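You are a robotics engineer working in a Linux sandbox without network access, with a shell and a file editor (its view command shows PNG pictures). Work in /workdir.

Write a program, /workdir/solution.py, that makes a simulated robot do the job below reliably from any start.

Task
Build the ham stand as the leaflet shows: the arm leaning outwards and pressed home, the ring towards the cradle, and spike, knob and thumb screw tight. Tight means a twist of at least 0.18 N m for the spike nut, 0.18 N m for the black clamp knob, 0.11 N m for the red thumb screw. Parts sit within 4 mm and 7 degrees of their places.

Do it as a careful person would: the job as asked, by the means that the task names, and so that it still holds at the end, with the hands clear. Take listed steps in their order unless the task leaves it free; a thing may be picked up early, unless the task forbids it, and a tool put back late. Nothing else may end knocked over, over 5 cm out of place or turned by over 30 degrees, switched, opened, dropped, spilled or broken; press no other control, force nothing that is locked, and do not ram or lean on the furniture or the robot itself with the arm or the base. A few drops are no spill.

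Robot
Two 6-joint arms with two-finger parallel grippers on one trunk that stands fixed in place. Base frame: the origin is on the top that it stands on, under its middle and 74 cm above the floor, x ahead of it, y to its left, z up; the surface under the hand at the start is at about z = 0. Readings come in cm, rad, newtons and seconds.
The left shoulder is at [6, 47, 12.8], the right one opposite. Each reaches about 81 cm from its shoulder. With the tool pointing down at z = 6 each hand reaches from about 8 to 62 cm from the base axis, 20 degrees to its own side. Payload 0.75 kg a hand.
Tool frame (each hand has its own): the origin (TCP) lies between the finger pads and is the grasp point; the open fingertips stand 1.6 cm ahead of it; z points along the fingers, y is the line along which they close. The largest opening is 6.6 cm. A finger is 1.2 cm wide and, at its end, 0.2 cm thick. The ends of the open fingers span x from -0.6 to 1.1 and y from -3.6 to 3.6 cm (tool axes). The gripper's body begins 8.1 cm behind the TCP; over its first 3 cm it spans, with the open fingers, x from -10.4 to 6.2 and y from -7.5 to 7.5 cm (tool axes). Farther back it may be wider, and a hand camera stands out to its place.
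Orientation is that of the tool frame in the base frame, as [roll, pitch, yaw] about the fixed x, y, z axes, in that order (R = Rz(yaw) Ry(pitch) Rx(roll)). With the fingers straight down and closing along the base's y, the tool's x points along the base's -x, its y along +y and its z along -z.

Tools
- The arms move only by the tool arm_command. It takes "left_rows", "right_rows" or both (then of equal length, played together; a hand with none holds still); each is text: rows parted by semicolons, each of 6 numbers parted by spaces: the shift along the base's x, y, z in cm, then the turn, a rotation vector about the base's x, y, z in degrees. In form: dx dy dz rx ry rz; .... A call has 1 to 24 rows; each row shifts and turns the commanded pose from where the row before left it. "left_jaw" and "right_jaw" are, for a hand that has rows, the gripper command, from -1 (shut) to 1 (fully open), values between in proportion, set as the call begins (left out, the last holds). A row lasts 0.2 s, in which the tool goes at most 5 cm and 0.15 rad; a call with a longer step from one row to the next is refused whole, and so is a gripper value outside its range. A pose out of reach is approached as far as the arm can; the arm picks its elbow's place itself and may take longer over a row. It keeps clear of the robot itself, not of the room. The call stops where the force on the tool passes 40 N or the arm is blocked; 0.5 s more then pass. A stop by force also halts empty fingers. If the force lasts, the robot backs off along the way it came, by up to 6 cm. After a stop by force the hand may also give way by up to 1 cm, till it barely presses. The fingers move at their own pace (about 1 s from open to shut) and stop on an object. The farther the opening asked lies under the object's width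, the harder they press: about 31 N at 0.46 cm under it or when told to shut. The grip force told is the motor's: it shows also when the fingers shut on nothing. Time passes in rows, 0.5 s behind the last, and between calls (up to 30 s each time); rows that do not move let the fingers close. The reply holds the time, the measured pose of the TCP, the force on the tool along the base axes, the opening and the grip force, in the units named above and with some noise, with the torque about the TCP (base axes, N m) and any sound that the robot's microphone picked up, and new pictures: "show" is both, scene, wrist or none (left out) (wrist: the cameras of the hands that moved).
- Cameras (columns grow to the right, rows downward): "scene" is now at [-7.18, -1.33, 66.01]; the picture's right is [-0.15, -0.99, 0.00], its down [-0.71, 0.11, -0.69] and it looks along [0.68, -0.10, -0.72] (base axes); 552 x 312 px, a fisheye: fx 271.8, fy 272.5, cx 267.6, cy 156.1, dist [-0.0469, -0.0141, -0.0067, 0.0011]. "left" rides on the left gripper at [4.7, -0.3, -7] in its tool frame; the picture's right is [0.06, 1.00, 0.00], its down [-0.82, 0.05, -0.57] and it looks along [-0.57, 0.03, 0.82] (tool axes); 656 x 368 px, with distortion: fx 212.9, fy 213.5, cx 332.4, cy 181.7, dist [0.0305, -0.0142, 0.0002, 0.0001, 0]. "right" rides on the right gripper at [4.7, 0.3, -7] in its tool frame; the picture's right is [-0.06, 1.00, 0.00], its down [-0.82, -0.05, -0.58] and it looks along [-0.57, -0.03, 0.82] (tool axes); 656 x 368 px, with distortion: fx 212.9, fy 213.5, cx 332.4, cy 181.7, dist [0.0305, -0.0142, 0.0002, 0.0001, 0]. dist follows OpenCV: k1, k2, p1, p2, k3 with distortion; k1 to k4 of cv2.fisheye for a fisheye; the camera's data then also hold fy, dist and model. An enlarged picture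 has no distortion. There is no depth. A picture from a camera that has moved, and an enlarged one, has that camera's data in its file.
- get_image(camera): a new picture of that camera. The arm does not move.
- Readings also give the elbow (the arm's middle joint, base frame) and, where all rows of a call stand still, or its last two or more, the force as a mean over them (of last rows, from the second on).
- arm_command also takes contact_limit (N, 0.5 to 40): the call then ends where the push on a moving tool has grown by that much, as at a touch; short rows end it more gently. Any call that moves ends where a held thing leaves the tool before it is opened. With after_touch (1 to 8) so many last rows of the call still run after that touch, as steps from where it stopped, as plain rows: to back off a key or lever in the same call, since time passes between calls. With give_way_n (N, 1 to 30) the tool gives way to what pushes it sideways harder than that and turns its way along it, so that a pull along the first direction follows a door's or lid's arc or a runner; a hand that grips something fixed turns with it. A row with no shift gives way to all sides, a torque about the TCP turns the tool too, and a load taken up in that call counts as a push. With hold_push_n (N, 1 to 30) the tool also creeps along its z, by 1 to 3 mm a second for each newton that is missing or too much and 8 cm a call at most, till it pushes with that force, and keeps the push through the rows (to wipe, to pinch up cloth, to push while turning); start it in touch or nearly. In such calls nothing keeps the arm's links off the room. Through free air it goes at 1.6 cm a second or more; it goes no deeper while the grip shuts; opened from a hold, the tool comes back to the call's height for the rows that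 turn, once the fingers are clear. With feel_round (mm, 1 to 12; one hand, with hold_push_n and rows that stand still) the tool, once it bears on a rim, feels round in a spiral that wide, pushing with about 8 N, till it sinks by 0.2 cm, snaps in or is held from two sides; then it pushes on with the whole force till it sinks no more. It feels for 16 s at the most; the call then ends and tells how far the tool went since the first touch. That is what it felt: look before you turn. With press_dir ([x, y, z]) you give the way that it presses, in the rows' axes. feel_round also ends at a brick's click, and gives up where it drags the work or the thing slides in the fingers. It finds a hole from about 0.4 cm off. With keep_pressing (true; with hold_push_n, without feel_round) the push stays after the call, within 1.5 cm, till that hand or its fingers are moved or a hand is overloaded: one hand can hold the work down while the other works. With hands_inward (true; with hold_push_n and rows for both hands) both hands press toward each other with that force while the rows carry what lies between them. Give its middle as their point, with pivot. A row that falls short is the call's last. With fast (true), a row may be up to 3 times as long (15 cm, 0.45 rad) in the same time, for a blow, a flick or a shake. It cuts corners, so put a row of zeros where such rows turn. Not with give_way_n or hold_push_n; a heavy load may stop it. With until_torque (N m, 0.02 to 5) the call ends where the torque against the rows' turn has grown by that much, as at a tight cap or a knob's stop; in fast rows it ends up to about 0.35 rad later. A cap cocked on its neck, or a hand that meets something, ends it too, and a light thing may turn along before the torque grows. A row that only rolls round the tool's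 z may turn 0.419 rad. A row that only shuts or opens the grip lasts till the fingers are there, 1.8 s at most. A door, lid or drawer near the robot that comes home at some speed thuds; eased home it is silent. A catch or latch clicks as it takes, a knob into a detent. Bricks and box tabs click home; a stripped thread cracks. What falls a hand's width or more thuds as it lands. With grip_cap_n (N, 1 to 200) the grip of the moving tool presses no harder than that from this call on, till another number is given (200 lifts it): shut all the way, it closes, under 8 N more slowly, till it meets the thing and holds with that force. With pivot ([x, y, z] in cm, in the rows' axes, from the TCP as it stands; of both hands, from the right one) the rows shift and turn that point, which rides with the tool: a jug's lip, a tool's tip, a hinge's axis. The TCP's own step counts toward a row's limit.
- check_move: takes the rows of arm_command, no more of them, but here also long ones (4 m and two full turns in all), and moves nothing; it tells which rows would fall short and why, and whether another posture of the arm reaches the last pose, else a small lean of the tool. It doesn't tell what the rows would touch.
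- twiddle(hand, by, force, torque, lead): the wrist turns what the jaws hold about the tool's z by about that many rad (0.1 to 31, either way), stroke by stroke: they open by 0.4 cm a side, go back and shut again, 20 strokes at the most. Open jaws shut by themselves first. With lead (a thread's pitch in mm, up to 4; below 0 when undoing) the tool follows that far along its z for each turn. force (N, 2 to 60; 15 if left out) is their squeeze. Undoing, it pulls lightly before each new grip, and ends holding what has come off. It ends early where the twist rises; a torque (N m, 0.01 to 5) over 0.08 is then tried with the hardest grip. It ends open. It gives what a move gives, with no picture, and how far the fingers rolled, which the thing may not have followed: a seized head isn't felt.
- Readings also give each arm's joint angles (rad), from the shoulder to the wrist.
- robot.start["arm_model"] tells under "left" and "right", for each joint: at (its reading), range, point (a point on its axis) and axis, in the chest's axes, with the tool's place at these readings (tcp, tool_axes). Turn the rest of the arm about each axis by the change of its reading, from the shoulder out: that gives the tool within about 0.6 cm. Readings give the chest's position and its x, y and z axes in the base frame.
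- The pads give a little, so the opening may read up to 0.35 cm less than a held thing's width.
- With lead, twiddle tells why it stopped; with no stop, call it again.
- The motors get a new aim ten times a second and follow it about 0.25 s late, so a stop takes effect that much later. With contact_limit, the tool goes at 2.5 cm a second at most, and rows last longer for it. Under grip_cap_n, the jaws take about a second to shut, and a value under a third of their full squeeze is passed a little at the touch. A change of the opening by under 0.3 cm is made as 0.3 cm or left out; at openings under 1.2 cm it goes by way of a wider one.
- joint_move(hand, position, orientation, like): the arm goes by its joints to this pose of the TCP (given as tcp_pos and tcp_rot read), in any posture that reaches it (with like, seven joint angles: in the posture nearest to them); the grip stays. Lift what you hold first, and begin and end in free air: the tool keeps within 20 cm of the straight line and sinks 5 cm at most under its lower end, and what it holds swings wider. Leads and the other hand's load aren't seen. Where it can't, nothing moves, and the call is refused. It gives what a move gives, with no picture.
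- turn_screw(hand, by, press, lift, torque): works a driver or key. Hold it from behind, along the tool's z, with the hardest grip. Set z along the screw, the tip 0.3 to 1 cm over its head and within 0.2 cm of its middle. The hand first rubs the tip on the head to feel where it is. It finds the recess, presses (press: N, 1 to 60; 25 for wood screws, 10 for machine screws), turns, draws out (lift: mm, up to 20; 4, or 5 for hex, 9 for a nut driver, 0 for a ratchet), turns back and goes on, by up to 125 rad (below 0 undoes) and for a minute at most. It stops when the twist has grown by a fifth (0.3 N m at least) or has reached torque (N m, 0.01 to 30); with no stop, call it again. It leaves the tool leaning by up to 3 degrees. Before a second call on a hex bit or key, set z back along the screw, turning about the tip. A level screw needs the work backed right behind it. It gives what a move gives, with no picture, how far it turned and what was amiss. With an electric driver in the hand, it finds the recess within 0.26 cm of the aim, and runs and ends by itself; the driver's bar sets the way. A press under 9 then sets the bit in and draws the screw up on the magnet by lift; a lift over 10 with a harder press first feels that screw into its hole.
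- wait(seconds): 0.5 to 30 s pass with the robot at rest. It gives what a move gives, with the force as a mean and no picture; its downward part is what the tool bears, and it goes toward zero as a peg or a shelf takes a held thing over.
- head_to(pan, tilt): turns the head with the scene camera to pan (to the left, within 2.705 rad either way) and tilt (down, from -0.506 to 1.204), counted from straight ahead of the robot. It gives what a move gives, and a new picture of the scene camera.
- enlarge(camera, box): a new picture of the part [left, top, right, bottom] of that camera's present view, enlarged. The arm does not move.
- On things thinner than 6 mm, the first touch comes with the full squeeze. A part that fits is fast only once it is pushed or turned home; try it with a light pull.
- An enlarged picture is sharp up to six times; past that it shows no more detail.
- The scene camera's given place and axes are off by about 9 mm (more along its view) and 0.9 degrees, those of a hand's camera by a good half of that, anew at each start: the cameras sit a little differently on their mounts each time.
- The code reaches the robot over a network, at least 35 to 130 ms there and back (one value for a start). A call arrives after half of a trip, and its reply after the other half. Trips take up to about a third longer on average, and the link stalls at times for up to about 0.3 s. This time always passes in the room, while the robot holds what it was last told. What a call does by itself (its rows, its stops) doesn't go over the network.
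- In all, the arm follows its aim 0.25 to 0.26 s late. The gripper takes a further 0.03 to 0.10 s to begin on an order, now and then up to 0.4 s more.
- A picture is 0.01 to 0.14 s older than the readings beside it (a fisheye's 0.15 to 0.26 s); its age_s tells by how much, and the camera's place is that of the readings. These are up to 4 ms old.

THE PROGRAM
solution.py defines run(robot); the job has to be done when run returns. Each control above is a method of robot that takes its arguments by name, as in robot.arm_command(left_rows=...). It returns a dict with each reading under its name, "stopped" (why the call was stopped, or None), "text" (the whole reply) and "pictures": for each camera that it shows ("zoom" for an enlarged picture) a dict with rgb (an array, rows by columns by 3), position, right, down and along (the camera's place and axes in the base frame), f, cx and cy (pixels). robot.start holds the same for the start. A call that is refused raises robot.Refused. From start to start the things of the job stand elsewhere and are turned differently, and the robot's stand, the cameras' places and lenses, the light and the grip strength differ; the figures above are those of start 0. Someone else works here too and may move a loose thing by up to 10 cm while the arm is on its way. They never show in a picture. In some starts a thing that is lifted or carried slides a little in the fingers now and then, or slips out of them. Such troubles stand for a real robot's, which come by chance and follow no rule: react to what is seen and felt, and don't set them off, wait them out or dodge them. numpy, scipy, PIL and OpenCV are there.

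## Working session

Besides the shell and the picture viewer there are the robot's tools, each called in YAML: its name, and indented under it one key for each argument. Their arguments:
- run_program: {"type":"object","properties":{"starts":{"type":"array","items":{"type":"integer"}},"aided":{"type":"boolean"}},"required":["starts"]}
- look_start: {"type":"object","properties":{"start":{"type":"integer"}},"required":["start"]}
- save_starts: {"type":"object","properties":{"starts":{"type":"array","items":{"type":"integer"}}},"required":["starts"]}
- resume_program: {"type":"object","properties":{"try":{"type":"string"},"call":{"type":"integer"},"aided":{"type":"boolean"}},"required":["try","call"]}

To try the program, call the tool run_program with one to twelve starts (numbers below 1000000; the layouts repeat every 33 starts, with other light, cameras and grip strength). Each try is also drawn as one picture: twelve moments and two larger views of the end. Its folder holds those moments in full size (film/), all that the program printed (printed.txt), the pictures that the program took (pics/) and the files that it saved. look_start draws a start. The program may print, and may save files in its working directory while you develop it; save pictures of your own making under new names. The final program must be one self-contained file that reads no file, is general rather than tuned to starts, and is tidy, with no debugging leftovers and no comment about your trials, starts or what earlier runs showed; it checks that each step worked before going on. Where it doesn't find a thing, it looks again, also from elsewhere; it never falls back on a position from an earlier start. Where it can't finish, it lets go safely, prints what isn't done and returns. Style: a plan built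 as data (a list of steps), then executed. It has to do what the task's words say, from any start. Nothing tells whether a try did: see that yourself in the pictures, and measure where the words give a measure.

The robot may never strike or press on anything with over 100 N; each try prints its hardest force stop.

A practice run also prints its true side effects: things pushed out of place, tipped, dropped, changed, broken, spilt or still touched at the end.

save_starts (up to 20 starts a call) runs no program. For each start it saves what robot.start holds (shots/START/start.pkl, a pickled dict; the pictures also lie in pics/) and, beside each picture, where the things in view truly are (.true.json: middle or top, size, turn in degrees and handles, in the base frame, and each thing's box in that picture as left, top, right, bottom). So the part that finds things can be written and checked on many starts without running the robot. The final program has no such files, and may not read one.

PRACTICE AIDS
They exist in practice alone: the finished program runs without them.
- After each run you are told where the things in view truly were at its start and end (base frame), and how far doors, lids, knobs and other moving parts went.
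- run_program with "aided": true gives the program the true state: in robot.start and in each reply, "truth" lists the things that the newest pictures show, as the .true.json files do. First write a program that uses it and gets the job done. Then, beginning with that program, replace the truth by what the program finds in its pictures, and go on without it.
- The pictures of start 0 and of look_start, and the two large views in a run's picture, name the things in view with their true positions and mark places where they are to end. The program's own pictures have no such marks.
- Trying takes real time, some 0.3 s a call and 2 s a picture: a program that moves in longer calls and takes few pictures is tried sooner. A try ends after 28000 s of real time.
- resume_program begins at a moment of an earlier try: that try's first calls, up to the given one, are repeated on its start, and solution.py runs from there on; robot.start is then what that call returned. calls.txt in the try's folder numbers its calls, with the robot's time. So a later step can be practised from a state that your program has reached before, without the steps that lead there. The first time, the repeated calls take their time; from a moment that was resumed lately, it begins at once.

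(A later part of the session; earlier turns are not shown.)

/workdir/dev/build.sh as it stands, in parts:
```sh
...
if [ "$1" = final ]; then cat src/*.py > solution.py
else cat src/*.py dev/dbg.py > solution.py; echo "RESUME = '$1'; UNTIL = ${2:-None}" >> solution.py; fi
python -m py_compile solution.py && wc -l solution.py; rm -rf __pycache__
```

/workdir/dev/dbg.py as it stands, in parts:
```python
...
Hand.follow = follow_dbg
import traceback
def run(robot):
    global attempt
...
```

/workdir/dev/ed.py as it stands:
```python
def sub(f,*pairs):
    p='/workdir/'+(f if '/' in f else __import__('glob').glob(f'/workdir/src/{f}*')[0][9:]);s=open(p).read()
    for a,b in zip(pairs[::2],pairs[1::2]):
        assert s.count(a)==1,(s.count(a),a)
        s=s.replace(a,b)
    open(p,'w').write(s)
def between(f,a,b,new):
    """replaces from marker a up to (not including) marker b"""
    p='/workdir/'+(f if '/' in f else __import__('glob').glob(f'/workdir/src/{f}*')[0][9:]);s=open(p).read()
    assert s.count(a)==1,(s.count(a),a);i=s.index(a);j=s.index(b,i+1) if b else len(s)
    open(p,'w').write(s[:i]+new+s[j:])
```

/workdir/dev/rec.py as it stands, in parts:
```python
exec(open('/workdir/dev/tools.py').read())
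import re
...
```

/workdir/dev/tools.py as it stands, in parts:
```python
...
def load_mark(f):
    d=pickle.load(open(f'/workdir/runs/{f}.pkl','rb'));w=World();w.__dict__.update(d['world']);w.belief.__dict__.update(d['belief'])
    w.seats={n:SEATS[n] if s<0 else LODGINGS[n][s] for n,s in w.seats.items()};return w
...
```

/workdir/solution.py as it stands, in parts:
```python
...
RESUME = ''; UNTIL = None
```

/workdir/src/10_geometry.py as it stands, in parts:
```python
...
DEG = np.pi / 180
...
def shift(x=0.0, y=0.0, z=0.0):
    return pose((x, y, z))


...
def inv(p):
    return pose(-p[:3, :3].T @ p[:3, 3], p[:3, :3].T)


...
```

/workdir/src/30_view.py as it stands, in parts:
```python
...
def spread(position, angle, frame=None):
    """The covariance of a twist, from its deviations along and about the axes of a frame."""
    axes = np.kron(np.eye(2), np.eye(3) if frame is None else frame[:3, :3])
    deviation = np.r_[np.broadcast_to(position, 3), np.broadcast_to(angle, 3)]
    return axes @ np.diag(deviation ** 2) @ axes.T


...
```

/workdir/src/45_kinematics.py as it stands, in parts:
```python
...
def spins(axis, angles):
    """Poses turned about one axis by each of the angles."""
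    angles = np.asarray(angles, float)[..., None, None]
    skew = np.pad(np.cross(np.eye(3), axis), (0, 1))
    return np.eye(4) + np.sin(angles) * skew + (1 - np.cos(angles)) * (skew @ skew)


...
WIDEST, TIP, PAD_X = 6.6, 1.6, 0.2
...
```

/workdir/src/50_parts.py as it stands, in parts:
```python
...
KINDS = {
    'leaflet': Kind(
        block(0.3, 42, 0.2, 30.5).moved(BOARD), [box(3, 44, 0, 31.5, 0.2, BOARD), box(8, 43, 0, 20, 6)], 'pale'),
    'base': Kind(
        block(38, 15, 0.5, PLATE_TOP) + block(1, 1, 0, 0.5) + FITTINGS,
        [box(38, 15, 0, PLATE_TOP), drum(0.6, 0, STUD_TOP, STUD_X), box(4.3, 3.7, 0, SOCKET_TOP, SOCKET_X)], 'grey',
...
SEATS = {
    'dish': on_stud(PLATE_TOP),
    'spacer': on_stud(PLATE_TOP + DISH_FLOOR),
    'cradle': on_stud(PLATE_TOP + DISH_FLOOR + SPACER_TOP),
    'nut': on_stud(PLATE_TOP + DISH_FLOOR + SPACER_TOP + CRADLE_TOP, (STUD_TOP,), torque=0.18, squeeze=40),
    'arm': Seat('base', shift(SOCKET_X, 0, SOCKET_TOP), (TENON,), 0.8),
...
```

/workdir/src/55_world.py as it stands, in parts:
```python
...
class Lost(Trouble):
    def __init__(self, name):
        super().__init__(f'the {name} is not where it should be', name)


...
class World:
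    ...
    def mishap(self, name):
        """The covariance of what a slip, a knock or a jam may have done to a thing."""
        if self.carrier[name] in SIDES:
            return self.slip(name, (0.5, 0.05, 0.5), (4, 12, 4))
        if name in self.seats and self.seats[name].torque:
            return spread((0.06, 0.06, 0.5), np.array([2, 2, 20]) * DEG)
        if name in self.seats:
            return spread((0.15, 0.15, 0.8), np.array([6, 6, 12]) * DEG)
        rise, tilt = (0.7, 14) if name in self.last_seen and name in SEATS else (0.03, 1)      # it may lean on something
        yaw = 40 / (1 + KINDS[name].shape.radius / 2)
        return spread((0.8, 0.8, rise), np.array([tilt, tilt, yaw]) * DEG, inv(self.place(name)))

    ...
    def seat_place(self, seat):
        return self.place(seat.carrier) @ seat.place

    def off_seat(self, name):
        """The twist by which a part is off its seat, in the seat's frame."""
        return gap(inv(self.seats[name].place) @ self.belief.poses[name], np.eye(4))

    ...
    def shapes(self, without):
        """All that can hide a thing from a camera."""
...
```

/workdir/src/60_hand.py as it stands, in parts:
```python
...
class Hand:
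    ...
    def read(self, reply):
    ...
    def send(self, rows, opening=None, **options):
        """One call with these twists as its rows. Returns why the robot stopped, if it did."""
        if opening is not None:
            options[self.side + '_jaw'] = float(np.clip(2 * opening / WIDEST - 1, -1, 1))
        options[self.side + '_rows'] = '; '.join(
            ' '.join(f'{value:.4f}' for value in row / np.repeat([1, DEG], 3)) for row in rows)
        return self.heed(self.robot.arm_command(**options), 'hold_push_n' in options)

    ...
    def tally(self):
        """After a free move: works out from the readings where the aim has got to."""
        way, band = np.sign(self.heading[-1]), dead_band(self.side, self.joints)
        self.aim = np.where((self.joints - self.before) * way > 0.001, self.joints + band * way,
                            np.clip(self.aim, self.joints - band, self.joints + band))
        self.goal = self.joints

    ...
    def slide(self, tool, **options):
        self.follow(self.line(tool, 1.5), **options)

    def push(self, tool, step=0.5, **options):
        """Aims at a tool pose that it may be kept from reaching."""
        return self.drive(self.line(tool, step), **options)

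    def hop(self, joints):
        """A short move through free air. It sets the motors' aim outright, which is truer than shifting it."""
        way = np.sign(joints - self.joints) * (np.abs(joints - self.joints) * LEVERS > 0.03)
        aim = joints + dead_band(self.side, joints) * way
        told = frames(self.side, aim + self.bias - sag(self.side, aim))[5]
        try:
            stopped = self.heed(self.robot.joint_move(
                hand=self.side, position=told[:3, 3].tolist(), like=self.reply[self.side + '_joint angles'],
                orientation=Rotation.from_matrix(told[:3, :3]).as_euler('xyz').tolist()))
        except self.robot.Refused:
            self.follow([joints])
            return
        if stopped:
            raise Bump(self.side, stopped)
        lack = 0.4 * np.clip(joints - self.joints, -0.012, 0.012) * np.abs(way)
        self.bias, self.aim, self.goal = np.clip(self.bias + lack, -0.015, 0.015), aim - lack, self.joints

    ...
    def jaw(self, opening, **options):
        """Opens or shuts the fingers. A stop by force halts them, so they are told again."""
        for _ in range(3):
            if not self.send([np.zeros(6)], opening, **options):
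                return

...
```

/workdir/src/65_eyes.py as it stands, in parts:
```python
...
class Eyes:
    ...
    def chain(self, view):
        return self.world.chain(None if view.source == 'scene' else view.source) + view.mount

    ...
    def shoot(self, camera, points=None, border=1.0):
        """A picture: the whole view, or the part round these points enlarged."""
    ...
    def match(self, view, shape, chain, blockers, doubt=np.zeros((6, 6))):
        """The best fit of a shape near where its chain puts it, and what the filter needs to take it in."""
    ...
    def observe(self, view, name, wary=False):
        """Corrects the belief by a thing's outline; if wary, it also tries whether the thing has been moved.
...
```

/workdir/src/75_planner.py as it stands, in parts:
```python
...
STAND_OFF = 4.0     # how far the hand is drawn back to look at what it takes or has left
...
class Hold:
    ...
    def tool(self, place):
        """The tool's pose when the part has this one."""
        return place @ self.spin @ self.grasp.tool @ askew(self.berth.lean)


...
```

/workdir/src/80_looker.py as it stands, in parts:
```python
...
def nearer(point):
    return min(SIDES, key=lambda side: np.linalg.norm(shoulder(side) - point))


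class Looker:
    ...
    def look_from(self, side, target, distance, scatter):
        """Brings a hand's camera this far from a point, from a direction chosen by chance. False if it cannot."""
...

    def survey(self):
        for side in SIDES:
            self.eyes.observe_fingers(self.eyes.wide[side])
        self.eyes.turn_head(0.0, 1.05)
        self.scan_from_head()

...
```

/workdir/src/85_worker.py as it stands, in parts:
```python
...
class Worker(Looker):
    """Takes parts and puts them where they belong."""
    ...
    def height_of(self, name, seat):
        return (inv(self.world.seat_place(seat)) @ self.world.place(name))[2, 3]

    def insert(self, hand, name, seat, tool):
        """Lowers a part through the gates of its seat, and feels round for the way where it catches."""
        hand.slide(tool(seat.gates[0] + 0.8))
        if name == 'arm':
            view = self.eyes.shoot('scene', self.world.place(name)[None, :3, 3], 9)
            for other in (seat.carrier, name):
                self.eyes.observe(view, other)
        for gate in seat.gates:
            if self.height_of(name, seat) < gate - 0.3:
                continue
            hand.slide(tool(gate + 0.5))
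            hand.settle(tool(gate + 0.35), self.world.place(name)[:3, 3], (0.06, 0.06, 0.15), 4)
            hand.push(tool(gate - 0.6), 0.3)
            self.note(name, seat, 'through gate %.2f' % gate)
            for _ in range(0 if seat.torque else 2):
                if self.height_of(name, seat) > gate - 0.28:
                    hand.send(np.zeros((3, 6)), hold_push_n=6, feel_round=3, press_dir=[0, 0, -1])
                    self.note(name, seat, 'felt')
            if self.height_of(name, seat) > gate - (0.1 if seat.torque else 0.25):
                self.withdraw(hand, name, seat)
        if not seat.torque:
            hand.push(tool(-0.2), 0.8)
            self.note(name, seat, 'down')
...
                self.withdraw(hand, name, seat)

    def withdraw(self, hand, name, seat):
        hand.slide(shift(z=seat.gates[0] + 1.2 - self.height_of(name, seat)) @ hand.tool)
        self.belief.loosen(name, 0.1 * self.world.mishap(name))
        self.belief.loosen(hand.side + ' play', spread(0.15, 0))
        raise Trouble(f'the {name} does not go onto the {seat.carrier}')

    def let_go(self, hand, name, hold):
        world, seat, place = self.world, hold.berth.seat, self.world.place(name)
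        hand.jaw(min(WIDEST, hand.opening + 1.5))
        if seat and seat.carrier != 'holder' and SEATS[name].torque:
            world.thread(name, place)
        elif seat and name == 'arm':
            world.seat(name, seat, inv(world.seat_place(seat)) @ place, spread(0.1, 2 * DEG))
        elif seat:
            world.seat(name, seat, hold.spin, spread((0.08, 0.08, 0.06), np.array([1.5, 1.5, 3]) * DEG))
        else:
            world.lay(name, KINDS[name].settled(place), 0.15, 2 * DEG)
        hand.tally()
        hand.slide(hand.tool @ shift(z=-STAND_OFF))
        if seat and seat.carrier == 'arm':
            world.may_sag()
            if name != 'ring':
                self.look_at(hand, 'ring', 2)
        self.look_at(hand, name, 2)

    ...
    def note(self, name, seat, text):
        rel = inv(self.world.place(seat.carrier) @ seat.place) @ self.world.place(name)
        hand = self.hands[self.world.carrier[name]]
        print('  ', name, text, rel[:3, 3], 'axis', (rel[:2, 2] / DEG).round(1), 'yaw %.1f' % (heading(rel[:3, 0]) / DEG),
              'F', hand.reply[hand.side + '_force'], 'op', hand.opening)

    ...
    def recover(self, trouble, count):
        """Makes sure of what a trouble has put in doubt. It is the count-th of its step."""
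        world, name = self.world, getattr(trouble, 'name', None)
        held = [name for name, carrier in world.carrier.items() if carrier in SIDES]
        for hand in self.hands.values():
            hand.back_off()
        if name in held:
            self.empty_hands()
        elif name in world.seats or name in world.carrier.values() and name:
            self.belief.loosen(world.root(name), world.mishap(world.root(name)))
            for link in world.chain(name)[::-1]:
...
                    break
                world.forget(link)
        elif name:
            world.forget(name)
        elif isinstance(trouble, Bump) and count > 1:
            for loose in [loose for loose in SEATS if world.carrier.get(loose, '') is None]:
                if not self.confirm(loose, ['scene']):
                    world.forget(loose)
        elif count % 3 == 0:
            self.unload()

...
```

View /workdir/tmp/m.png

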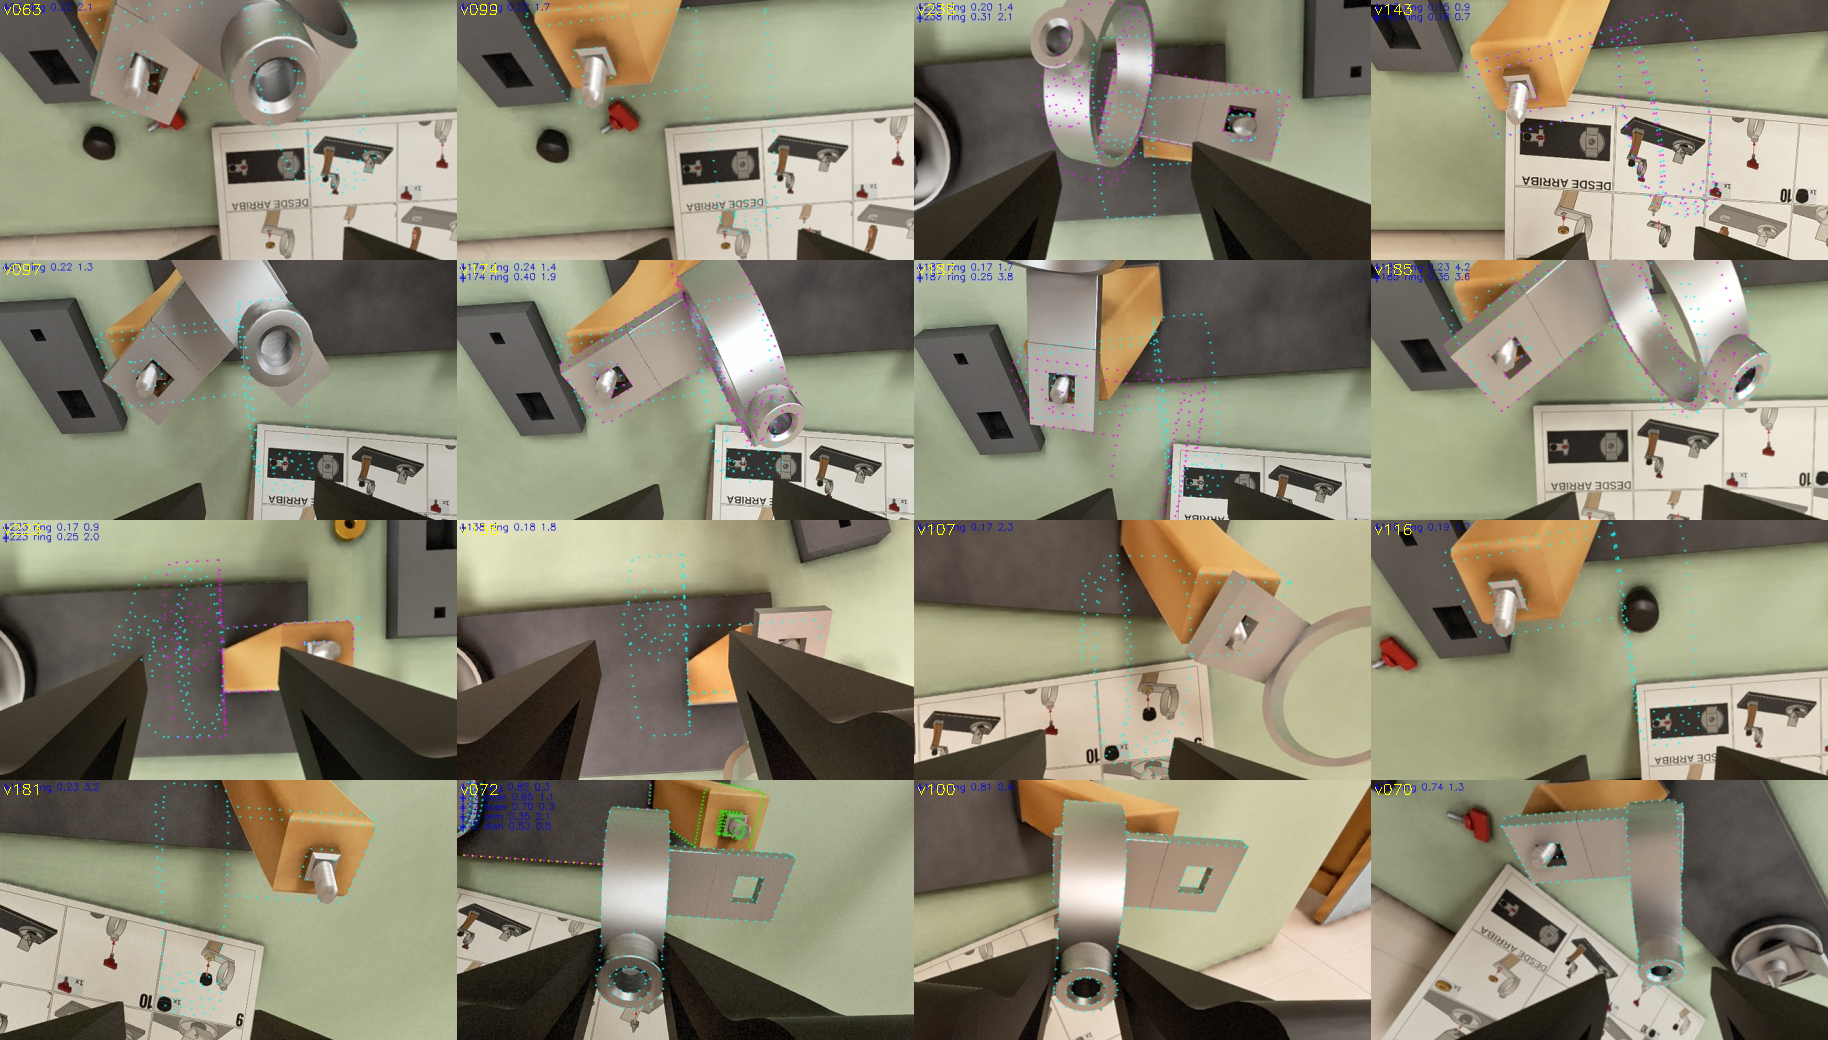

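```bash
cd /workdir && cat > tmp/s5.py <<'EOF'
exec(open('/workdir/dev/tools.py').read())
import re,os
rows=[]
for f in sorted(glob.glob('/workdir/runs/03[124]*/printed.txt')):
    L=[l.strip() for l in open(f,errors='ignore')];run=f.split('/')[3];op=None;out=[]
    for i,l in enumerate(L[:-1]):
        m=re.match(r'ring plan \w\(a.* t *(\d+)\) \d',l)
        if m and l.count('(')==1: tilt=int(m[1])
        m=re.match(r'ring down .* op ([\d.]+)',l)
        if m: op=float(m[1])
        m=re.match(r'== mark (\d+): let_go ring',l)
        if m and op:
            o=None
            if os.path.exists(f'runs/{run}/mark_{m[1]}.pkl'):
                try:
                    w=load_mark(f'{run}/mark_{m[1]}');o=w.off_seat('ring')/np.repeat([1,DEG],3)
                except Exception as e: pass
            rows.append((run,op>2.5,tilt,0,o));op=None
        if l.startswith('fit:') and op: rows.append((run,op>2.5,tilt,int('not where' in l),None));op=None
for pl in (0,1):
    for lo,hi in((0,9),(10,19),(20,27),(28,50)):
        R=[r for r in rows if r[1]==pl and lo<=r[2]<=hi];O=np.array([r[4] for r in R if r[4] is not None])
        print('plate' if pl else 'boss',lo,hi,len(R),'lost',sum(r[3] for r in R),len(O),*([np.median(O,0).round(2),O.std(0).round(2)] if len(O) else []))
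O=np.array([r[4] for r in rows if r[4] is not None]);print(np.percentile(O,[2,10,25,50,75,90,98],axis=0).round(2))
print([(r[0][9:],int(r[1]),r[2]) for i,r in enumerate(rows) if r[0]!=rows[i-1][0]])
EOF
python3 tmp/s5.py; cat tmp/pb.txt
```

```text
boss 0 9 74 lost 0 74 [  0.03  -0.     1.08   0.11 -31.29  -0.09] [0.03 0.03 0.13 0.27 2.9  0.81]
boss 10 19 63 lost 1 61 [  0.04  -0.     1.09   0.14 -31.35  -0.14] [0.03 0.03 0.12 0.27 2.86 0.81]
boss 20 27 93 lost 5 86 [  0.02  -0.     1.06   0.13 -31.22  -0.09] [0.04 0.03 0.23 0.69 5.99 2.1 ]
boss 28 50 126 lost 10 116 [ -0.01  -0.01   0.81   0.07 -24.06  -0.08] [0.04 0.03 0.19 0.72 4.56 2.5 ]
plate 0 9 0 lost 0 0
plate 10 19 0 lost 0 0
plate 20 27 0 lost 0 0
plate 28 50 0 lost 0 0
[[ -0.07  -0.06   0.55  -1.03 -31.71  -4.23]
 [ -0.03  -0.04   0.72  -0.45 -31.55  -1.74]
 [ -0.01  -0.02   0.79  -0.13 -31.41  -0.81]
 [  0.02  -0.     1.07   0.12 -31.21  -0.1 ]
 [  0.05   0.02   1.1    0.36 -24.04   0.26]
 [  0.07   0.03   1.12   0.65 -22.25   0.75]
 [  0.08   0.05   1.16   1.3  -17.14   3.15]]
[('39', 0, 10), ('45', 0, 20), ('49', 0, 0), ('59', 0, 5), ('60', 0, 5), ('66', 0, 0), ('67', 0, 0), ('83', 0, 10), ('86', 0, 15), ('87', 0, 5), ('88', 0, 5), ('97', 0, 6), ('990004', 0, 15), ('990014', 0, 0), ('101', 0, 5), ('104', 0, 1), ('107', 0, 0), ('108', 0, 10), ('110', 0, 0), ('112', 0, 1), ('117', 0, 5), ('118', 0, 0), ('123', 0, 10), ('129', 0, 0)]
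```

```bash
cd /workdir && python3 - <<'EOF'
exec(open('dev/ed.py').read())
sub('85', """        hand.jaw(min(WIDEST, hand.opening + 1.5))
        if seat and seat.carrier != 'holder'""", """        hand.jaw(WIDEST if seat is SEATS['ring'] else min(WIDEST, hand.opening + 1.5))      # a finger lets the ring sag
        if seat and seat.carrier != 'holder'""",
"""        hand.tally()
        hand.slide(hand.tool @ shift(z=-STAND_OFF))
        if seat and seat.carrier == 'arm':
""", """        hand.tally()
        away = hand.tool @ shift(z=-STAND_OFF)
        if seat is SEATS['ring']:
            hand.slide(shift(z=1.5) @ hand.tool)
        hand.slide(away)
        if seat and seat.carrier == 'arm':
""", """                    hand.send(np.zeros((3, 6)), hold_push_n=6, feel_round=3, press_dir=[0, 0, -1])
""", """                    hand.feel_round()
""", """        if not seat.torque:
            hand.push(tool(-0.2), 0.8)
            self.note(name, seat, 'down')
            if self.height_of(name, seat) > seat.slack:
                self.withdraw(hand, name, seat)
""", """        if not seat.torque:
            hand.push(tool(-0.2), 0.8)
            self.note(name, seat, 'down')
            if self.height_of(name, seat) > seat.slack:
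                hand.feel_round()
                self.note(name, seat, 'felt')
                hand.push(tool(-0.2), 0.8)
                self.note(name, seat, 'down')
            if self.height_of(name, seat) > seat.slack:
                self.withdraw(hand, name, seat)
""", """            for link in world.chain(name)[::-1]:
                if self.confirm""", """            for link in world.chain(name)[::-1]:
                if world.seats.get('ring') and 'arm' in world.chain(link):
                    self.check_swing('ring')
                if self.confirm""")
sub('60', """    def hop(self, joints):""", """    def feel_round(self):
        self.send(np.zeros((3, 6)), hold_push_n=6, feel_round=3, press_dir=[0, 0, -1])

    def hop(self, joints):""")
sub('55', """        if name in self.seats:
            return spread((0.15, 0.15, 0.8), np.array([6, 6, 12]) * DEG)
""", """        if name in self.seats:
            return spread((0.15, 0.15, 0.8), np.array([3, 3, 2] if name == 'arm' else [6, 6, 12]) * DEG)
""")
sub('80', """    def survey(self):""", """    def check_swing(self, name):
        \"\"\"Looks whether a part has swung round on its stud, and notes it if so.\"\"\"
        world, seat, believed = self.world, SEATS[name], self.belief.poses[name]
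        stud, best = world.seat_place(seat)[:3, 3], (0.55, believed)
        if self.look_from(nearer(stud), stud, 24, 0.25):
            view, blockers = self.eyes.shoot(nearer(stud), stud[None], 12), world.shapes(without=name)
            for spin in spins(Z, np.arange(0, 360, 20) * DEG):
                self.belief.poses[name] = swung = seat.place @ spin @ inv(seat.place) @ believed
                found = self.eyes.match(view, KINDS[name].shape, world.chain(name), blockers, world.mishap(name))
                if found and found.score > best[0]:
                    best = found.score, swung
            self.belief.poses[name] = best[1]
            self.eyes.observe(view, name, wary=True)

    def survey(self):""")
sub('dev/dbg.py', "import traceback\n", """AGAIN = [0]; _is_on = Worker.is_on
def is_on_dbg(self, name):
    r = _is_on(self, name)
    if r and name == 'ring' and RESUME and UNTIL == ('fit', 'ring') and AGAIN[0] < 30:
        AGAIN[0] += 1; self.world.wary = True; print('RING', self.world.off_seat(name) / np.repeat([1, DEG], 3)); return False
    return r
Worker.is_on = is_on_dbg
import traceback
""")
EOF
grep -a "begin fit ring" runs/034_start110/printed.txt | head -4; grep -a -B3 -A1 "#107 " runs/034_start118/printed.txt | cut -c1-100; grep -a "mark" runs/034_start118/printed.txt | awk '$3+0>590 && $3+0<640'; ls runs/034_start110/mark_3*; cat tmp/pb.txt
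```

```text
== mark 382: begin fit ring
== mark 516: begin fit ring
== mark 693: begin fit ring
== mark 856: begin fit ring
   ring through gate 2.68 [-0.03  0.06  2.19] axis [ 0.2 -0.2] yaw -0.1 F [8.1, -11.1, 3.8] op 1.85
   ring through gate 0.62 [0.02 0.03 0.04] axis [-0.  0.] yaw 0.3 F [1.7, -3.3, 5.1] op 1.85
   ring down [-0.05 -0.02 -0.01] axis [0.2 0.3] yaw 0.2 F [7.2, -10.9, 4.6] op 1.85
   #107 left ring sup 0.17 surp 2.3 d [ 0.1   0.21 -0.72] [-25.6   3.3  -0.3]
fit: the ring is not where it should be
== mark 592: pick ring
== mark 639: begin find_all
runs/034_start110/mark_344.pkl
runs/034_start110/mark_356.pkl
runs/034_start110/mark_369.pkl
runs/034_start110/mark_382.pkl
runs/034_start110/mark_393.pkl
034_start107  T[ 87. 137.] L1.75
```

```bash
cd /workdir && cat tmp/pb.txt | tail -40; ls; wc -l src/*.py dev/dbg.py; cat dev/build.sh; ps aux | grep python | head
```

```text
034_start107  T[ 87. 137.] L1.75
backups
dev
pics
runs
shots
solution.py
src
start0
tmp
    77 src/10_geometry.py
   111 src/20_mesh.py
   165 src/30_view.py
    65 src/40_belief.py
    94 src/45_kinematics.py
   237 src/50_parts.py
   259 src/55_world.py
   205 src/60_hand.py
   120 src/65_eyes.py
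   161 src/70_survey.py
   304 src/75_planner.py
   150 src/80_looker.py
   456 src/85_worker.py
    70 src/90_plan.py
   136 dev/dbg.py
  2610 total
#!/bin/bash
# usage: build.sh [RESUME 'RUN/mark_N' or ''] [UNTIL python tuple]   (development build)   |   build.sh final
cd /workdir
if [ "$1" = final ]; then cat src/*.py > solution.py
else cat src/*.py dev/dbg.py > solution.py; echo "RESUME = '$1'; UNTIL = ${2:-None}" >> solution.py; fi
python -m py_compile solution.py && wc -l solution.py; rm -rf __pycache__
agent     6011  0.0  0.0   4320  2604 ?        S    11:13   0:00 grep python
```

```bash
cd /workdir && cat src/85_worker.py
```

```text
# ---------------------------------------------------------------- handling

class Worker(Looker):
    """Takes parts and puts them where they belong."""

    def shut_on(self, name, hold):
        """Brings the open fingers round a thing and shuts them. Returns the hand."""
        hand, grasp = self.use(hold.side), hold.grasp

        def tool(back=0.0):
            return hold.tool(self.world.place(name)) @ shift(z=-back)

        hand.travel(tool(STAND_OFF), grasp.opening)
        aim = tool()
        self.look_at(hand, name, 2.5)
        if np.linalg.norm(gap(tool(), aim) * [1, 1, 1, 8, 8, 8]) > 3:
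            raise Trouble(f'the {name} lies otherwise than planned')
        hand.slide(tool(2.1))
        hand.settle(tool(2.1), within=0.15)
        self.look_at(hand, name)
        hand.slide(tool(0.5))
        hand.settle(tool(0.5), tries=3)
        hand.push(tool())
        hand.jaw(0, grip_cap_n=200)
        if not -0.5 < hand.opening - grasp.width < 0.35:
            hand.jaw(grasp.opening)
            hand.slide(hand.tool @ shift(z=-STAND_OFF))
            self.belief.loosen(name, 0.25 * self.world.mishap(name))
            raise Trouble(f'the fingers did not get hold of the {name}')
        return hand

    def pick(self, name, hold):
        hand = self.shut_on(name, hold)
        self.world.take(name, hand.side, inv(hold.spin @ hold.grasp.tool))
        hand.slide(shift(z=hold.berth.rise) @ hand.tool)
        self.look_at(hand, name)

    def put(self, name, hold):
        hand, berth, seat = self.use(hold.side), hold.berth, hold.berth.seat

        def tool(height, twist=0.0):
            place = self.world.seat_place(seat) if seat else berth.place
            return shift(z=height) @ place @ turn(Z * twist) @ hold.spin @ inv(self.belief.poses[name])

        if seat is None:
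            hand.travel(tool(berth.rise))
            self.belief.loosen(name, self.world.slip(name))
            if not self.look_at(hand, name):
                return
            floor = max(0.0, -apply(tool(0), hand_corners(hand.opening))[:, 2].min())
            hand.slide(tool(floor + 0.45))
            hand.settle(tool(floor + 0.35), self.world.place(name)[:3, 3], 0.15, 3)
            hand.push(tool(floor - 0.12))
        else:
            if seat.torque:
                first, last = self.stroke(hand, name, hold.grasp)
                hold.spin = turn(Z * first)
            if not self.sight(hand, name, berth, tool(berth.rise)):
                return
            self.insert(hand, name, seat, tool)
            if seat.torque:
                height = self.height_of(name, seat) - 0.4
                hand.drive(hand.joints_to([tool(height + LEAD * twist, twist) for twist in np.linspace(0, last - first, 12)]))
        self.let_go(hand, name, hold)

    def sight(self, hand, name, berth, hover):
        """Looks at the part and its seat together, from as near to the hovering pose as a clear view allows.

        True if the part has not slid in the fingers."""
        seat, world, wide = berth.seat, self.world, self.eyes.wide[hand.side]
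        gate = apply(berth.place, (seat.gates[0] + KINDS[name].shape.points[:, 2].min()) * Z)
        marks = gate + np.r_[circle(0.8, 0, 6), circle(0.8, -1.2, 6)] * [1, 1, seat.carrier != 'holder']
        blockers = [shape.moved(shift(y=sign * hand.opening / 2)) for sign, shape in FINGERS.items()]
        blockers.append(KINDS[name].shape.moved(self.belief.poses[name]))
        space, best = hand.space(), (-np.inf, hover)
        wide.camera = self.belief.locate(wide.mount)
        for x, y, z in product(range(-8, 9), range(-6, 7, 2), (0.3, 2)):
            tool = shift(*(hover[:3, :2] @ [x, y] * [1, 1, 0] + z * Z)) @ hover
            local = apply(inv(tool), marks)
            hidden = np.any([shape.hides(wide.eye, local) for shape in blockers] + [~wide.inside(wide.project(local), 12)], axis=0)
            merit = -12 * hidden.mean() - np.linalg.norm([x, y, z]) / 2
            if merit > best[0]:
                joints = joints_for(hand.side, tool)
                if leeway(joints) > 0 and space.room(joints) > 0.7:
                    best = merit, tool
        hand.travel(best[1])
        self.belief.loosen(name, world.slip(name))
        view = self.eyes.shoot(hand.side, np.r_[apply(world.place(name), KINDS[name].cloud), marks, marks - 2 * Z])
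        verdict = self.eyes.observe(view, name, wary=True)
        if verdict == 'gone':
            raise Lost(name)
        verdicts = {other: self.eyes.observe(view, other, wary=carrier is None) for other, carrier in world.carrier.items()
                    if world.root(other) == world.root(seat.carrier)}
        signs = {sign for other, sign in verdicts.items() if seat.carrier in world.chain(other)}
        if 'gone' in signs and not signs & set(SEEN):
            raise Lost(seat.carrier)
        return verdict != 'moved'

    def height_of(self, name, seat):
        return (inv(self.world.seat_place(seat)) @ self.world.place(name))[2, 3]

    def insert(self, hand, name, seat, tool):
        """Lowers a part through the gates of its seat, and feels round for the way where it catches."""
        hand.slide(tool(seat.gates[0] + 0.8))
        if name == 'arm':
            view = self.eyes.shoot('scene', self.world.place(name)[None, :3, 3], 9)
            for other in (seat.carrier, name):
                self.eyes.observe(view, other)
        for gate in seat.gates:
            if self.height_of(name, seat) < gate - 0.3:
                continue
            hand.slide(tool(gate + 0.5))
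            hand.settle(tool(gate + 0.35), self.world.place(name)[:3, 3], (0.06, 0.06, 0.15), 4)
            hand.push(tool(gate - 0.6), 0.3)
            self.note(name, seat, 'through gate %.2f' % gate)
            for _ in range(0 if seat.torque else 2):
                if self.height_of(name, seat) > gate - 0.28:
                    hand.feel_round()
                    self.note(name, seat, 'felt')
            if self.height_of(name, seat) > gate - (0.1 if seat.torque else 0.25):
                self.withdraw(hand, name, seat)
        if not seat.torque:
            hand.push(tool(-0.2), 0.8)
            self.note(name, seat, 'down')
            if self.height_of(name, seat) > seat.slack:
                hand.feel_round()
                self.note(name, seat, 'felt')
                hand.push(tool(-0.2), 0.8)
                self.note(name, seat, 'down')
            if self.height_of(name, seat) > seat.slack:
                self.withdraw(hand, name, seat)

    def withdraw(self, hand, name, seat):
        hand.slide(shift(z=seat.gates[0] + 1.2 - self.height_of(name, seat)) @ hand.tool)
        self.belief.loosen(name, 0.1 * self.world.mishap(name))
        self.belief.loosen(hand.side + ' play', spread(0.15, 0))
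        raise Trouble(f'the {name} does not go onto the {seat.carrier}')

    def let_go(self, hand, name, hold):
        world, seat, place = self.world, hold.berth.seat, self.world.place(name)
        hand.jaw(WIDEST if seat is SEATS['ring'] else min(WIDEST, hand.opening + 1.5))      # a finger lets the ring sag
        if seat and seat.carrier != 'holder' and SEATS[name].torque:
            world.thread(name, place)
        elif seat and name == 'arm':
            world.seat(name, seat, inv(world.seat_place(seat)) @ place, spread(0.1, 2 * DEG))
        elif seat:
            world.seat(name, seat, hold.spin, spread((0.08, 0.08, 0.06), np.array([1.5, 1.5, 3]) * DEG))
        else:
            world.lay(name, KINDS[name].settled(place), 0.15, 2 * DEG)
        hand.tally()
        away = hand.tool @ shift(z=-STAND_OFF)
        if seat is SEATS['ring']:
            hand.slide(shift(z=1.5) @ hand.tool)
        hand.slide(away)
        if seat and seat.carrier == 'arm':
            world.may_sag()
            if name != 'ring':
                self.look_at(hand, 'ring', 2)
        self.look_at(hand, name, 2)

    def is_on(self, name):
        """Whether a part is on its seat as well as it can be before it is pressed home or clamped."""
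        seat = SEATS[name]
        if self.world.seats.get(name) is not seat:
            return False
        place, kind = inv(seat.place) @ self.belief.poses[name], KINDS[name]
        tilt, yaw = angle_between(place[:3, 2], Z), abs(wrap(heading(place[:3, 0]), 2 * np.pi / kind.turns))
        if seat.torque:
            return True
        if seat.carrier == 'arm':
            return place[2, 3] < 1.5 and tilt < 42 * DEG and yaw < 12 * DEG
        return place[2, 3] < seat.slack and tilt < 6 * DEG and (kind.round or yaw < 7 * DEG)

    def bring(self, name, goals, done, avoid=()):
        """Takes a part, by as many grasps as it needs, to one of the goals."""
        self.unload(keep=name)
        for _ in range(14):
            if name not in self.world.carrier:
                self.find(name)
            if done():
                return
            holds = plan_holds(self.world, name, goals(), avoid)
            if self.world.carrier[name] in SIDES:
                self.put(name, holds[1])
            else:
                self.pick(name, holds[0])
        raise Trouble(f'the {name} does not stay where it is put')

    def fit(self, name):
        """Puts a part on its seat."""
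        def berths():
            return [seat_berth(self.world, SEATS[name])] + [seat_berth(self.world, seat, 2) for seat in INLETS.get(name, [])]

        self.bring(name, berths, lambda: self.is_on(name))

    def set_aside(self, name, avoid):
        """Puts a part down on the table, clear of these boxes."""
        def clear():
            return (self.world.carrier[name] is None
                    and distances([TABLE, *avoid], apply(self.world.place(name), KINDS[name].cloud))[1:].min(initial=1) > 0)

        def berths():
            return table_berths(self.world, name, [KINDS[name].settled(self.world.place(name))[2, :3]], avoid)

        self.bring(name, berths, clear, avoid)

    def unload(self, keep=None):
        """Puts down what a hand still holds from a step that was broken off."""
        for name in {self.world.held_by(side) for side in SIDES} - {None, keep}:
            self.set_aside(name, [])

    def draw_base(self):
        """Slides the base, if need be, to where the hands can turn the nut, the knob and the screw from above."""
        balked = []
        for _ in range(6):
            drag = spare_reach(self.world.place('base')).min() < 1.0 and plan_drag(self.world, balked)
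            if not drag:
                break
            for name in drag.in_the_way:
                self.set_aside(name, [box(44, 21, 0, 3, frame=place) for place in drag.path] + elbow_room(drag.path[-1]))
            self.pull(drag)
            if np.linalg.norm(apply(self.world.place('base'), drag.handle) - apply(drag.path[0], drag.handle)) < 1:
                balked.append(drag)
        if spare_reach(self.world.place('base')).min() < -1.5:
            raise Trouble('the base does not come within reach')

    def pull(self, drag):
        """Drags the base. Its friction and the arm's may set off the force stop; then the hand pulls on from there."""
        world, hand = self.world, self.shut_on('base', drag.hold)
        start, tools = hand.tool, shift(z=0.25) @ drag.path @ inv(drag.path[0]) @ hand.tool
        way = tools[-1, :3, 3] - tools[0, :3, 3]
        for _ in range(8):
            here = hand.tool[:3, 3]
            ahead = [tool for tool in tools if (tool[:3, 3] - here) @ unit(way) > 1.0]
            if not ahead or hand.opening < drag.hold.grasp.width - 0.5:
                break
            path = hand.joints_to([shift(z=tools[0, 2, 3] - here[2]) @ hand.tool] + ahead)
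            path[:, 0] += pan_lag(hand.side, here, way)
            if not hand.drive(subdivide(hand.side, [hand.joints, *path], 0.5, 0.1)[1:]):
                break
            if np.linalg.norm(hand.tool[:3, 3] - here) < 0.5:
                break
        moved = hand.tool @ inv(start) @ world.place('base')
        hand.command([hand.joints])
        hand.jaw(drag.hold.grasp.opening)
        hand.aim = hand.goal = hand.joints
        world.lay('base', KINDS['base'].settled(moved), 0.6, 0.0)
        turning = np.r_[np.cross(drag.handle, Z), Z] * 6 * DEG
        self.belief.loosen('base', np.outer(turning, turning))
        hand.slide(hand.tool @ shift(z=-STAND_OFF))
        for _ in range(2):
            if self.look_from(hand.side, world.middle('base'), 28, 0.25):
                self.look_at(hand, 'base')

    def make_room(self):
        """Sets those parts aside that the stand would hem in."""
        for name in SEATS:
            if self.world.carrier[name] is None and hemmed_in(self.world, name):
                self.set_aside(name, elbow_room(self.world.place('base')) + self.world.boxes(name))

    def press(self, name):
        """Presses the arm home with the fingertips astride its stud."""
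        self.unload()
        berth = Berth(self.world.place(name))
        holds = Regrasps(self.world, name, [berth], [berth], grasps=PRESSES).solve()[1]
        if not holds:
            raise Trouble(f'no hand can press on the {name}')
        hand, grasp = self.use(holds[0].side), holds[0].grasp

        def tool(height):
            return shift(z=height) @ self.world.place(name) @ grasp.tool

        hand.travel(tool(STAND_OFF), grasp.opening)
        self.look_at(hand, name)
        hand.slide(tool(0.7))
        hand.settle(tool(0.7))
        hand.push(tool(-0.1))
        for force in (15, 28):
            hand.send(np.zeros((8, 6)), hold_push_n=force, press_dir=[0, 0, -1])
        hand.slide(tool(STAND_OFF))
        self.world.seat(name, SEATS[name])
        self.look_at(hand, name)
        if self.height_of(name, SEATS[name]) > 0.2:
            raise Trouble(f'the {name} is not home')

    def stroke(self, hand, name, grasp):
        """From where to where the hand can turn a part clockwise on its seat."""
        world, twists = self.world, np.arange(-36, 36) * 5 * DEG
        joints = joints_for(hand.side, world.seat_place(SEATS[name]) @ spins(Z, twists) @ grasp.tool)
        order = np.argsort(joints[:, 5])
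        boxes = world.obstacles(hand.side, [name, 'cradle'])
        if 'ring' in world.seats:
            boxes += [(world.seat_place(SEATS['ring']) @ frame, *sizes) for frame, *sizes in KINDS['ring'].boxes]
        space = Space(hand.side, boxes, grasp.width + 0.9)
        free = [leeway(q) > 0.03 and space.room(q) > 0.1 for q in joints[order]]
        edges = np.flatnonzero(np.diff(np.r_[0, free, 0])).reshape(-1, 2)
        if not len(edges):
            raise Trouble(f'there is no room to turn the {name}')
        first, last = max(edges, key=lambda edge: edge[1] - edge[0])
        return twists[order[first]], twists[order[first]] - (last - first - 1) * 5 * DEG

    def tighten(self, name):
        """Screws a part down stroke by stroke. Whenever it resists, it is taken anew and drawn up."""
        world, seat, kind = self.world, SEATS[name], KINDS[name]
        self.unload()
        berth = Berth(world.seat_place(seat) @ shift(z=self.height_of(name, seat)), seat)
        holds = Regrasps(world, name, [berth], [berth]).solve()[1]
        if not holds:
            raise Trouble(f'no hand can turn the {name}', name)
        hand, grasp = self.use(holds[0].side), next(grasp for grasp in kind.grasps if grasp.square)
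        grasp = replace(grasp, tool=grasp.tool @ shift(-PAD_X * kind.round))
        first, last = self.stroke(hand, name, grasp)
        opening, period = grasp.width + 0.9, 1e-3 if kind.round else 2 * np.pi / kind.turns

        def tool(twist, lift=0.0):
            return world.seat_place(seat) @ shift(z=self.height_of(name, seat) + lift) @ turn(Z * twist) @ grasp.tool

        def arc(start, end, lead=0.0):
            twists = np.linspace(start, end, 2 + int(abs(end - start) / 0.28))[1:]
            return hand.joints_to([tool(twist, lead * (twist - start)) for twist in twists])

        def twist_now():
            yaw = heading((inv(world.seat_place(seat)) @ hand.tool @ inv(grasp.tool))[:3, 0])
            return (first + last) / 2 + wrap(yaw - (first + last) / 2)

        def grip_twist():
            return first - (first + 0.1 - heading(self.belief.poses[name][:3, 0])) % period + 0.1 * (not kind.round)

        def holding():
            return abs(hand.opening - grasp.width + 0.05) < 0.25

        hand.travel(tool(grip_twist(), STAND_OFF), opening)
        self.look_at(hand, name)
        hand.slide(tool(grip_twist(), 0.5))
        turned, unseen, slips, snug, spare, twist = 0.0, 0.0, 0, False, 0.09, 0.0
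        for _ in range(90):
            start, twist = grip_twist(), 0.0
            hand.settle(tool(start), within=(0.08, 0.08, 0.12), tries=4)
            hand.jaw(0, grip_cap_n=200 if snug else seat.squeeze)
            op = hand.opening
            if holding() and snug:
                twist = self.draw_up(hand, seat.torque, start - last)
                snug = twist > 0.15
            elif holding():
                snug = bool(hand.drive(arc(start, last, LEAD), until_torque=0.1)) or hand.twist() > 0.14
            angle, slipped = start - twist_now(), not holding()
            self.belief.loosen('base', 0.3 * slipped * world.mishap('base'))
            print('  stroke %.2f' % angle, 'h %.2f' % self.height_of(name, seat), 'T %.2f' % hand.twist(), 'op', op, hand.opening, snug,
                  gap(hand.tool, tool(twist_now()))[:3])
            hand.jaw(opening, grip_cap_n=200)
            hand.tally()
            self.belief.poses[name] = self.belief.poses[name] @ shift(z=-LEAD * angle) @ turn(-Z * angle)
            self.belief.loosen(name, spread((0, 0, 0.5 * LEAD * angle), (0, 0, 0.03)))
            turned, unseen, slips = turned + angle, unseen + angle, (slips + 1) * slipped
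            if twist > seat.torque + spare or turned * LEAD > seat.gates[0] + 0.5 or slips > 3:
                break
            spare = max(0.045, spare - 0.015 * (twist > seat.torque))
            hand.follow(arc(twist_now(), grip_twist()), fast=True)
            if unseen > 12 or snug or slipped:
                unseen = 0.0
                self.look_at(hand, name)
        hand.slide(shift(z=STAND_OFF) @ hand.tool)
        self.belief.loosen('base', 0.02 * world.mishap('base'))
        tight = twist > seat.torque + spare
        if tight and seat.carrier == 'arm':
            for other in ('ring', 'washer'):
                world.seat(other, SEATS[other])
            self.look_at(hand, 'ring')
        world.thread(name, world.place(name))
        self.look_at(hand, name)
        print(name, world.off_seat(name) / np.repeat([1, DEG], 3))
        if not tight or self.height_of(name, seat) > 0.3:
            raise Trouble(f'the {name} is not tight on its seat', name)

    def draw_up(self, hand, torque, arc):
        """Turns on in small steps, by the arc at most. Returns the twist that the part has borne."""
        twists, opening, start, end = [0.0, 0.0], hand.opening, hand.tool, hand.aim[5] + min(arc, 0.7)
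        while hand.aim[5] < end and len(twists) < 30:
            hand.command([hand.aim + (0.035 if twists[-1] < 0.12 else 0.02) * np.eye(6)[5]])
            if hand.opening < opening - 0.15 or np.linalg.norm(gap(hand.tool, start)[:2]) > 0.5:
                break
            twists.append(hand.twist())
            if np.mean(twists[-2:]) > 1.3 * torque + 0.09 or len(twists) > 10 and np.median(twists[-5:]) < 0.12:
                break
        print('   twists', np.round(twists[2:], 2))
        return np.convolve(twists, [0.5, 0.5], 'valid').max()

    def note(self, name, seat, text):
        rel = inv(self.world.place(seat.carrier) @ seat.place) @ self.world.place(name)
        hand = self.hands[self.world.carrier[name]]
        print('  ', name, text, rel[:3, 3], 'axis', (rel[:2, 2] / DEG).round(1), 'yaw %.1f' % (heading(rel[:3, 0]) / DEG),
              'F', hand.reply[hand.side + '_force'], 'op', hand.opening)

    def empty_hands(self):
        """Lowers whatever the fingers may still hold onto a free part of the table, and opens them."""
        for side, hand in self.hands.items():
            name = self.world.held_by(side)
            if name:
                if hand.opening > min(grasp.width for grasp in KINDS[name].grasps) - 0.6:
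                    self.set_down(self.use(side), name)
                self.world.forget(name)
                hand.jaw(WIDEST)
                hand.slide(hand.tool @ shift(z=-STAND_OFF))

    def set_down(self, hand, name):
        """Lowers a thing whose pose in the fingers is in doubt till it, or the hand, touches the table."""
        space, tool = hand.space(), hand.tool
        height = tool[2, 3] - apply(tool, space.points)[:, 2].min()
        for spot in free_spots(self.world, name):
            over = pose(np.r_[spot, height + 3], tool[:3, :3])
            joints = joints_for(hand.side, np.array([over, shift(z=-3) @ over]))
            if leeway(joints).min() > 0 and space.room(joints[0]) > 2.5:
                hand.travel(over)
                hand.push(shift(z=-2.5) @ over)
                hand.push(shift(z=-5) @ over, contact_limit=8)
                return

    def recover(self, trouble, count):
        """Makes sure of what a trouble has put in doubt. It is the count-th of its step."""
        world, name = self.world, getattr(trouble, 'name', None)
        held = [name for name, carrier in world.carrier.items() if carrier in SIDES]
        for hand in self.hands.values():
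            hand.back_off()
        if name in held:
            self.empty_hands()
        elif name in world.seats or name in world.carrier.values() and name:
            self.belief.loosen(world.root(name), world.mishap(world.root(name)))
            for link in world.chain(name)[::-1]:
                if world.seats.get('ring') and 'arm' in world.chain(link):
                    self.check_swing('ring')
                if self.confirm(link, [nearer(world.middle(link))] * 4) or link == 'base':
                    break
                world.forget(link)
        elif name:
            world.forget(name)
        elif isinstance(trouble, Bump) and count > 1:
            for loose in [loose for loose in SEATS if world.carrier.get(loose, '') is None]:
                if not self.confirm(loose, ['scene']):
                    world.forget(loose)
        elif count % 3 == 0:
            self.unload()

    def inspect(self):
        """Makes sure that every part is in its place, and leaves the hands clear."""
        world = self.world
        for name in (name for name, seat in SEATS.items() if seat.torque):
            if not self.confirm(name, ['scene', nearer(world.middle(name))]):
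                raise Lost(name)
        self.park()
        for name in SEATS:
            print('inspect', name, self.world.off_seat(name) / np.repeat([1, DEG], 3))
            place = inv(SEATS[name].place) @ self.belief.poses[name]
            if np.linalg.norm(place[:3, 3]) > 0.4 or angle_between(place[:3, 2], Z) > 7 * DEG:
                raise Trouble(f'the {name} is not in its place', name)
```

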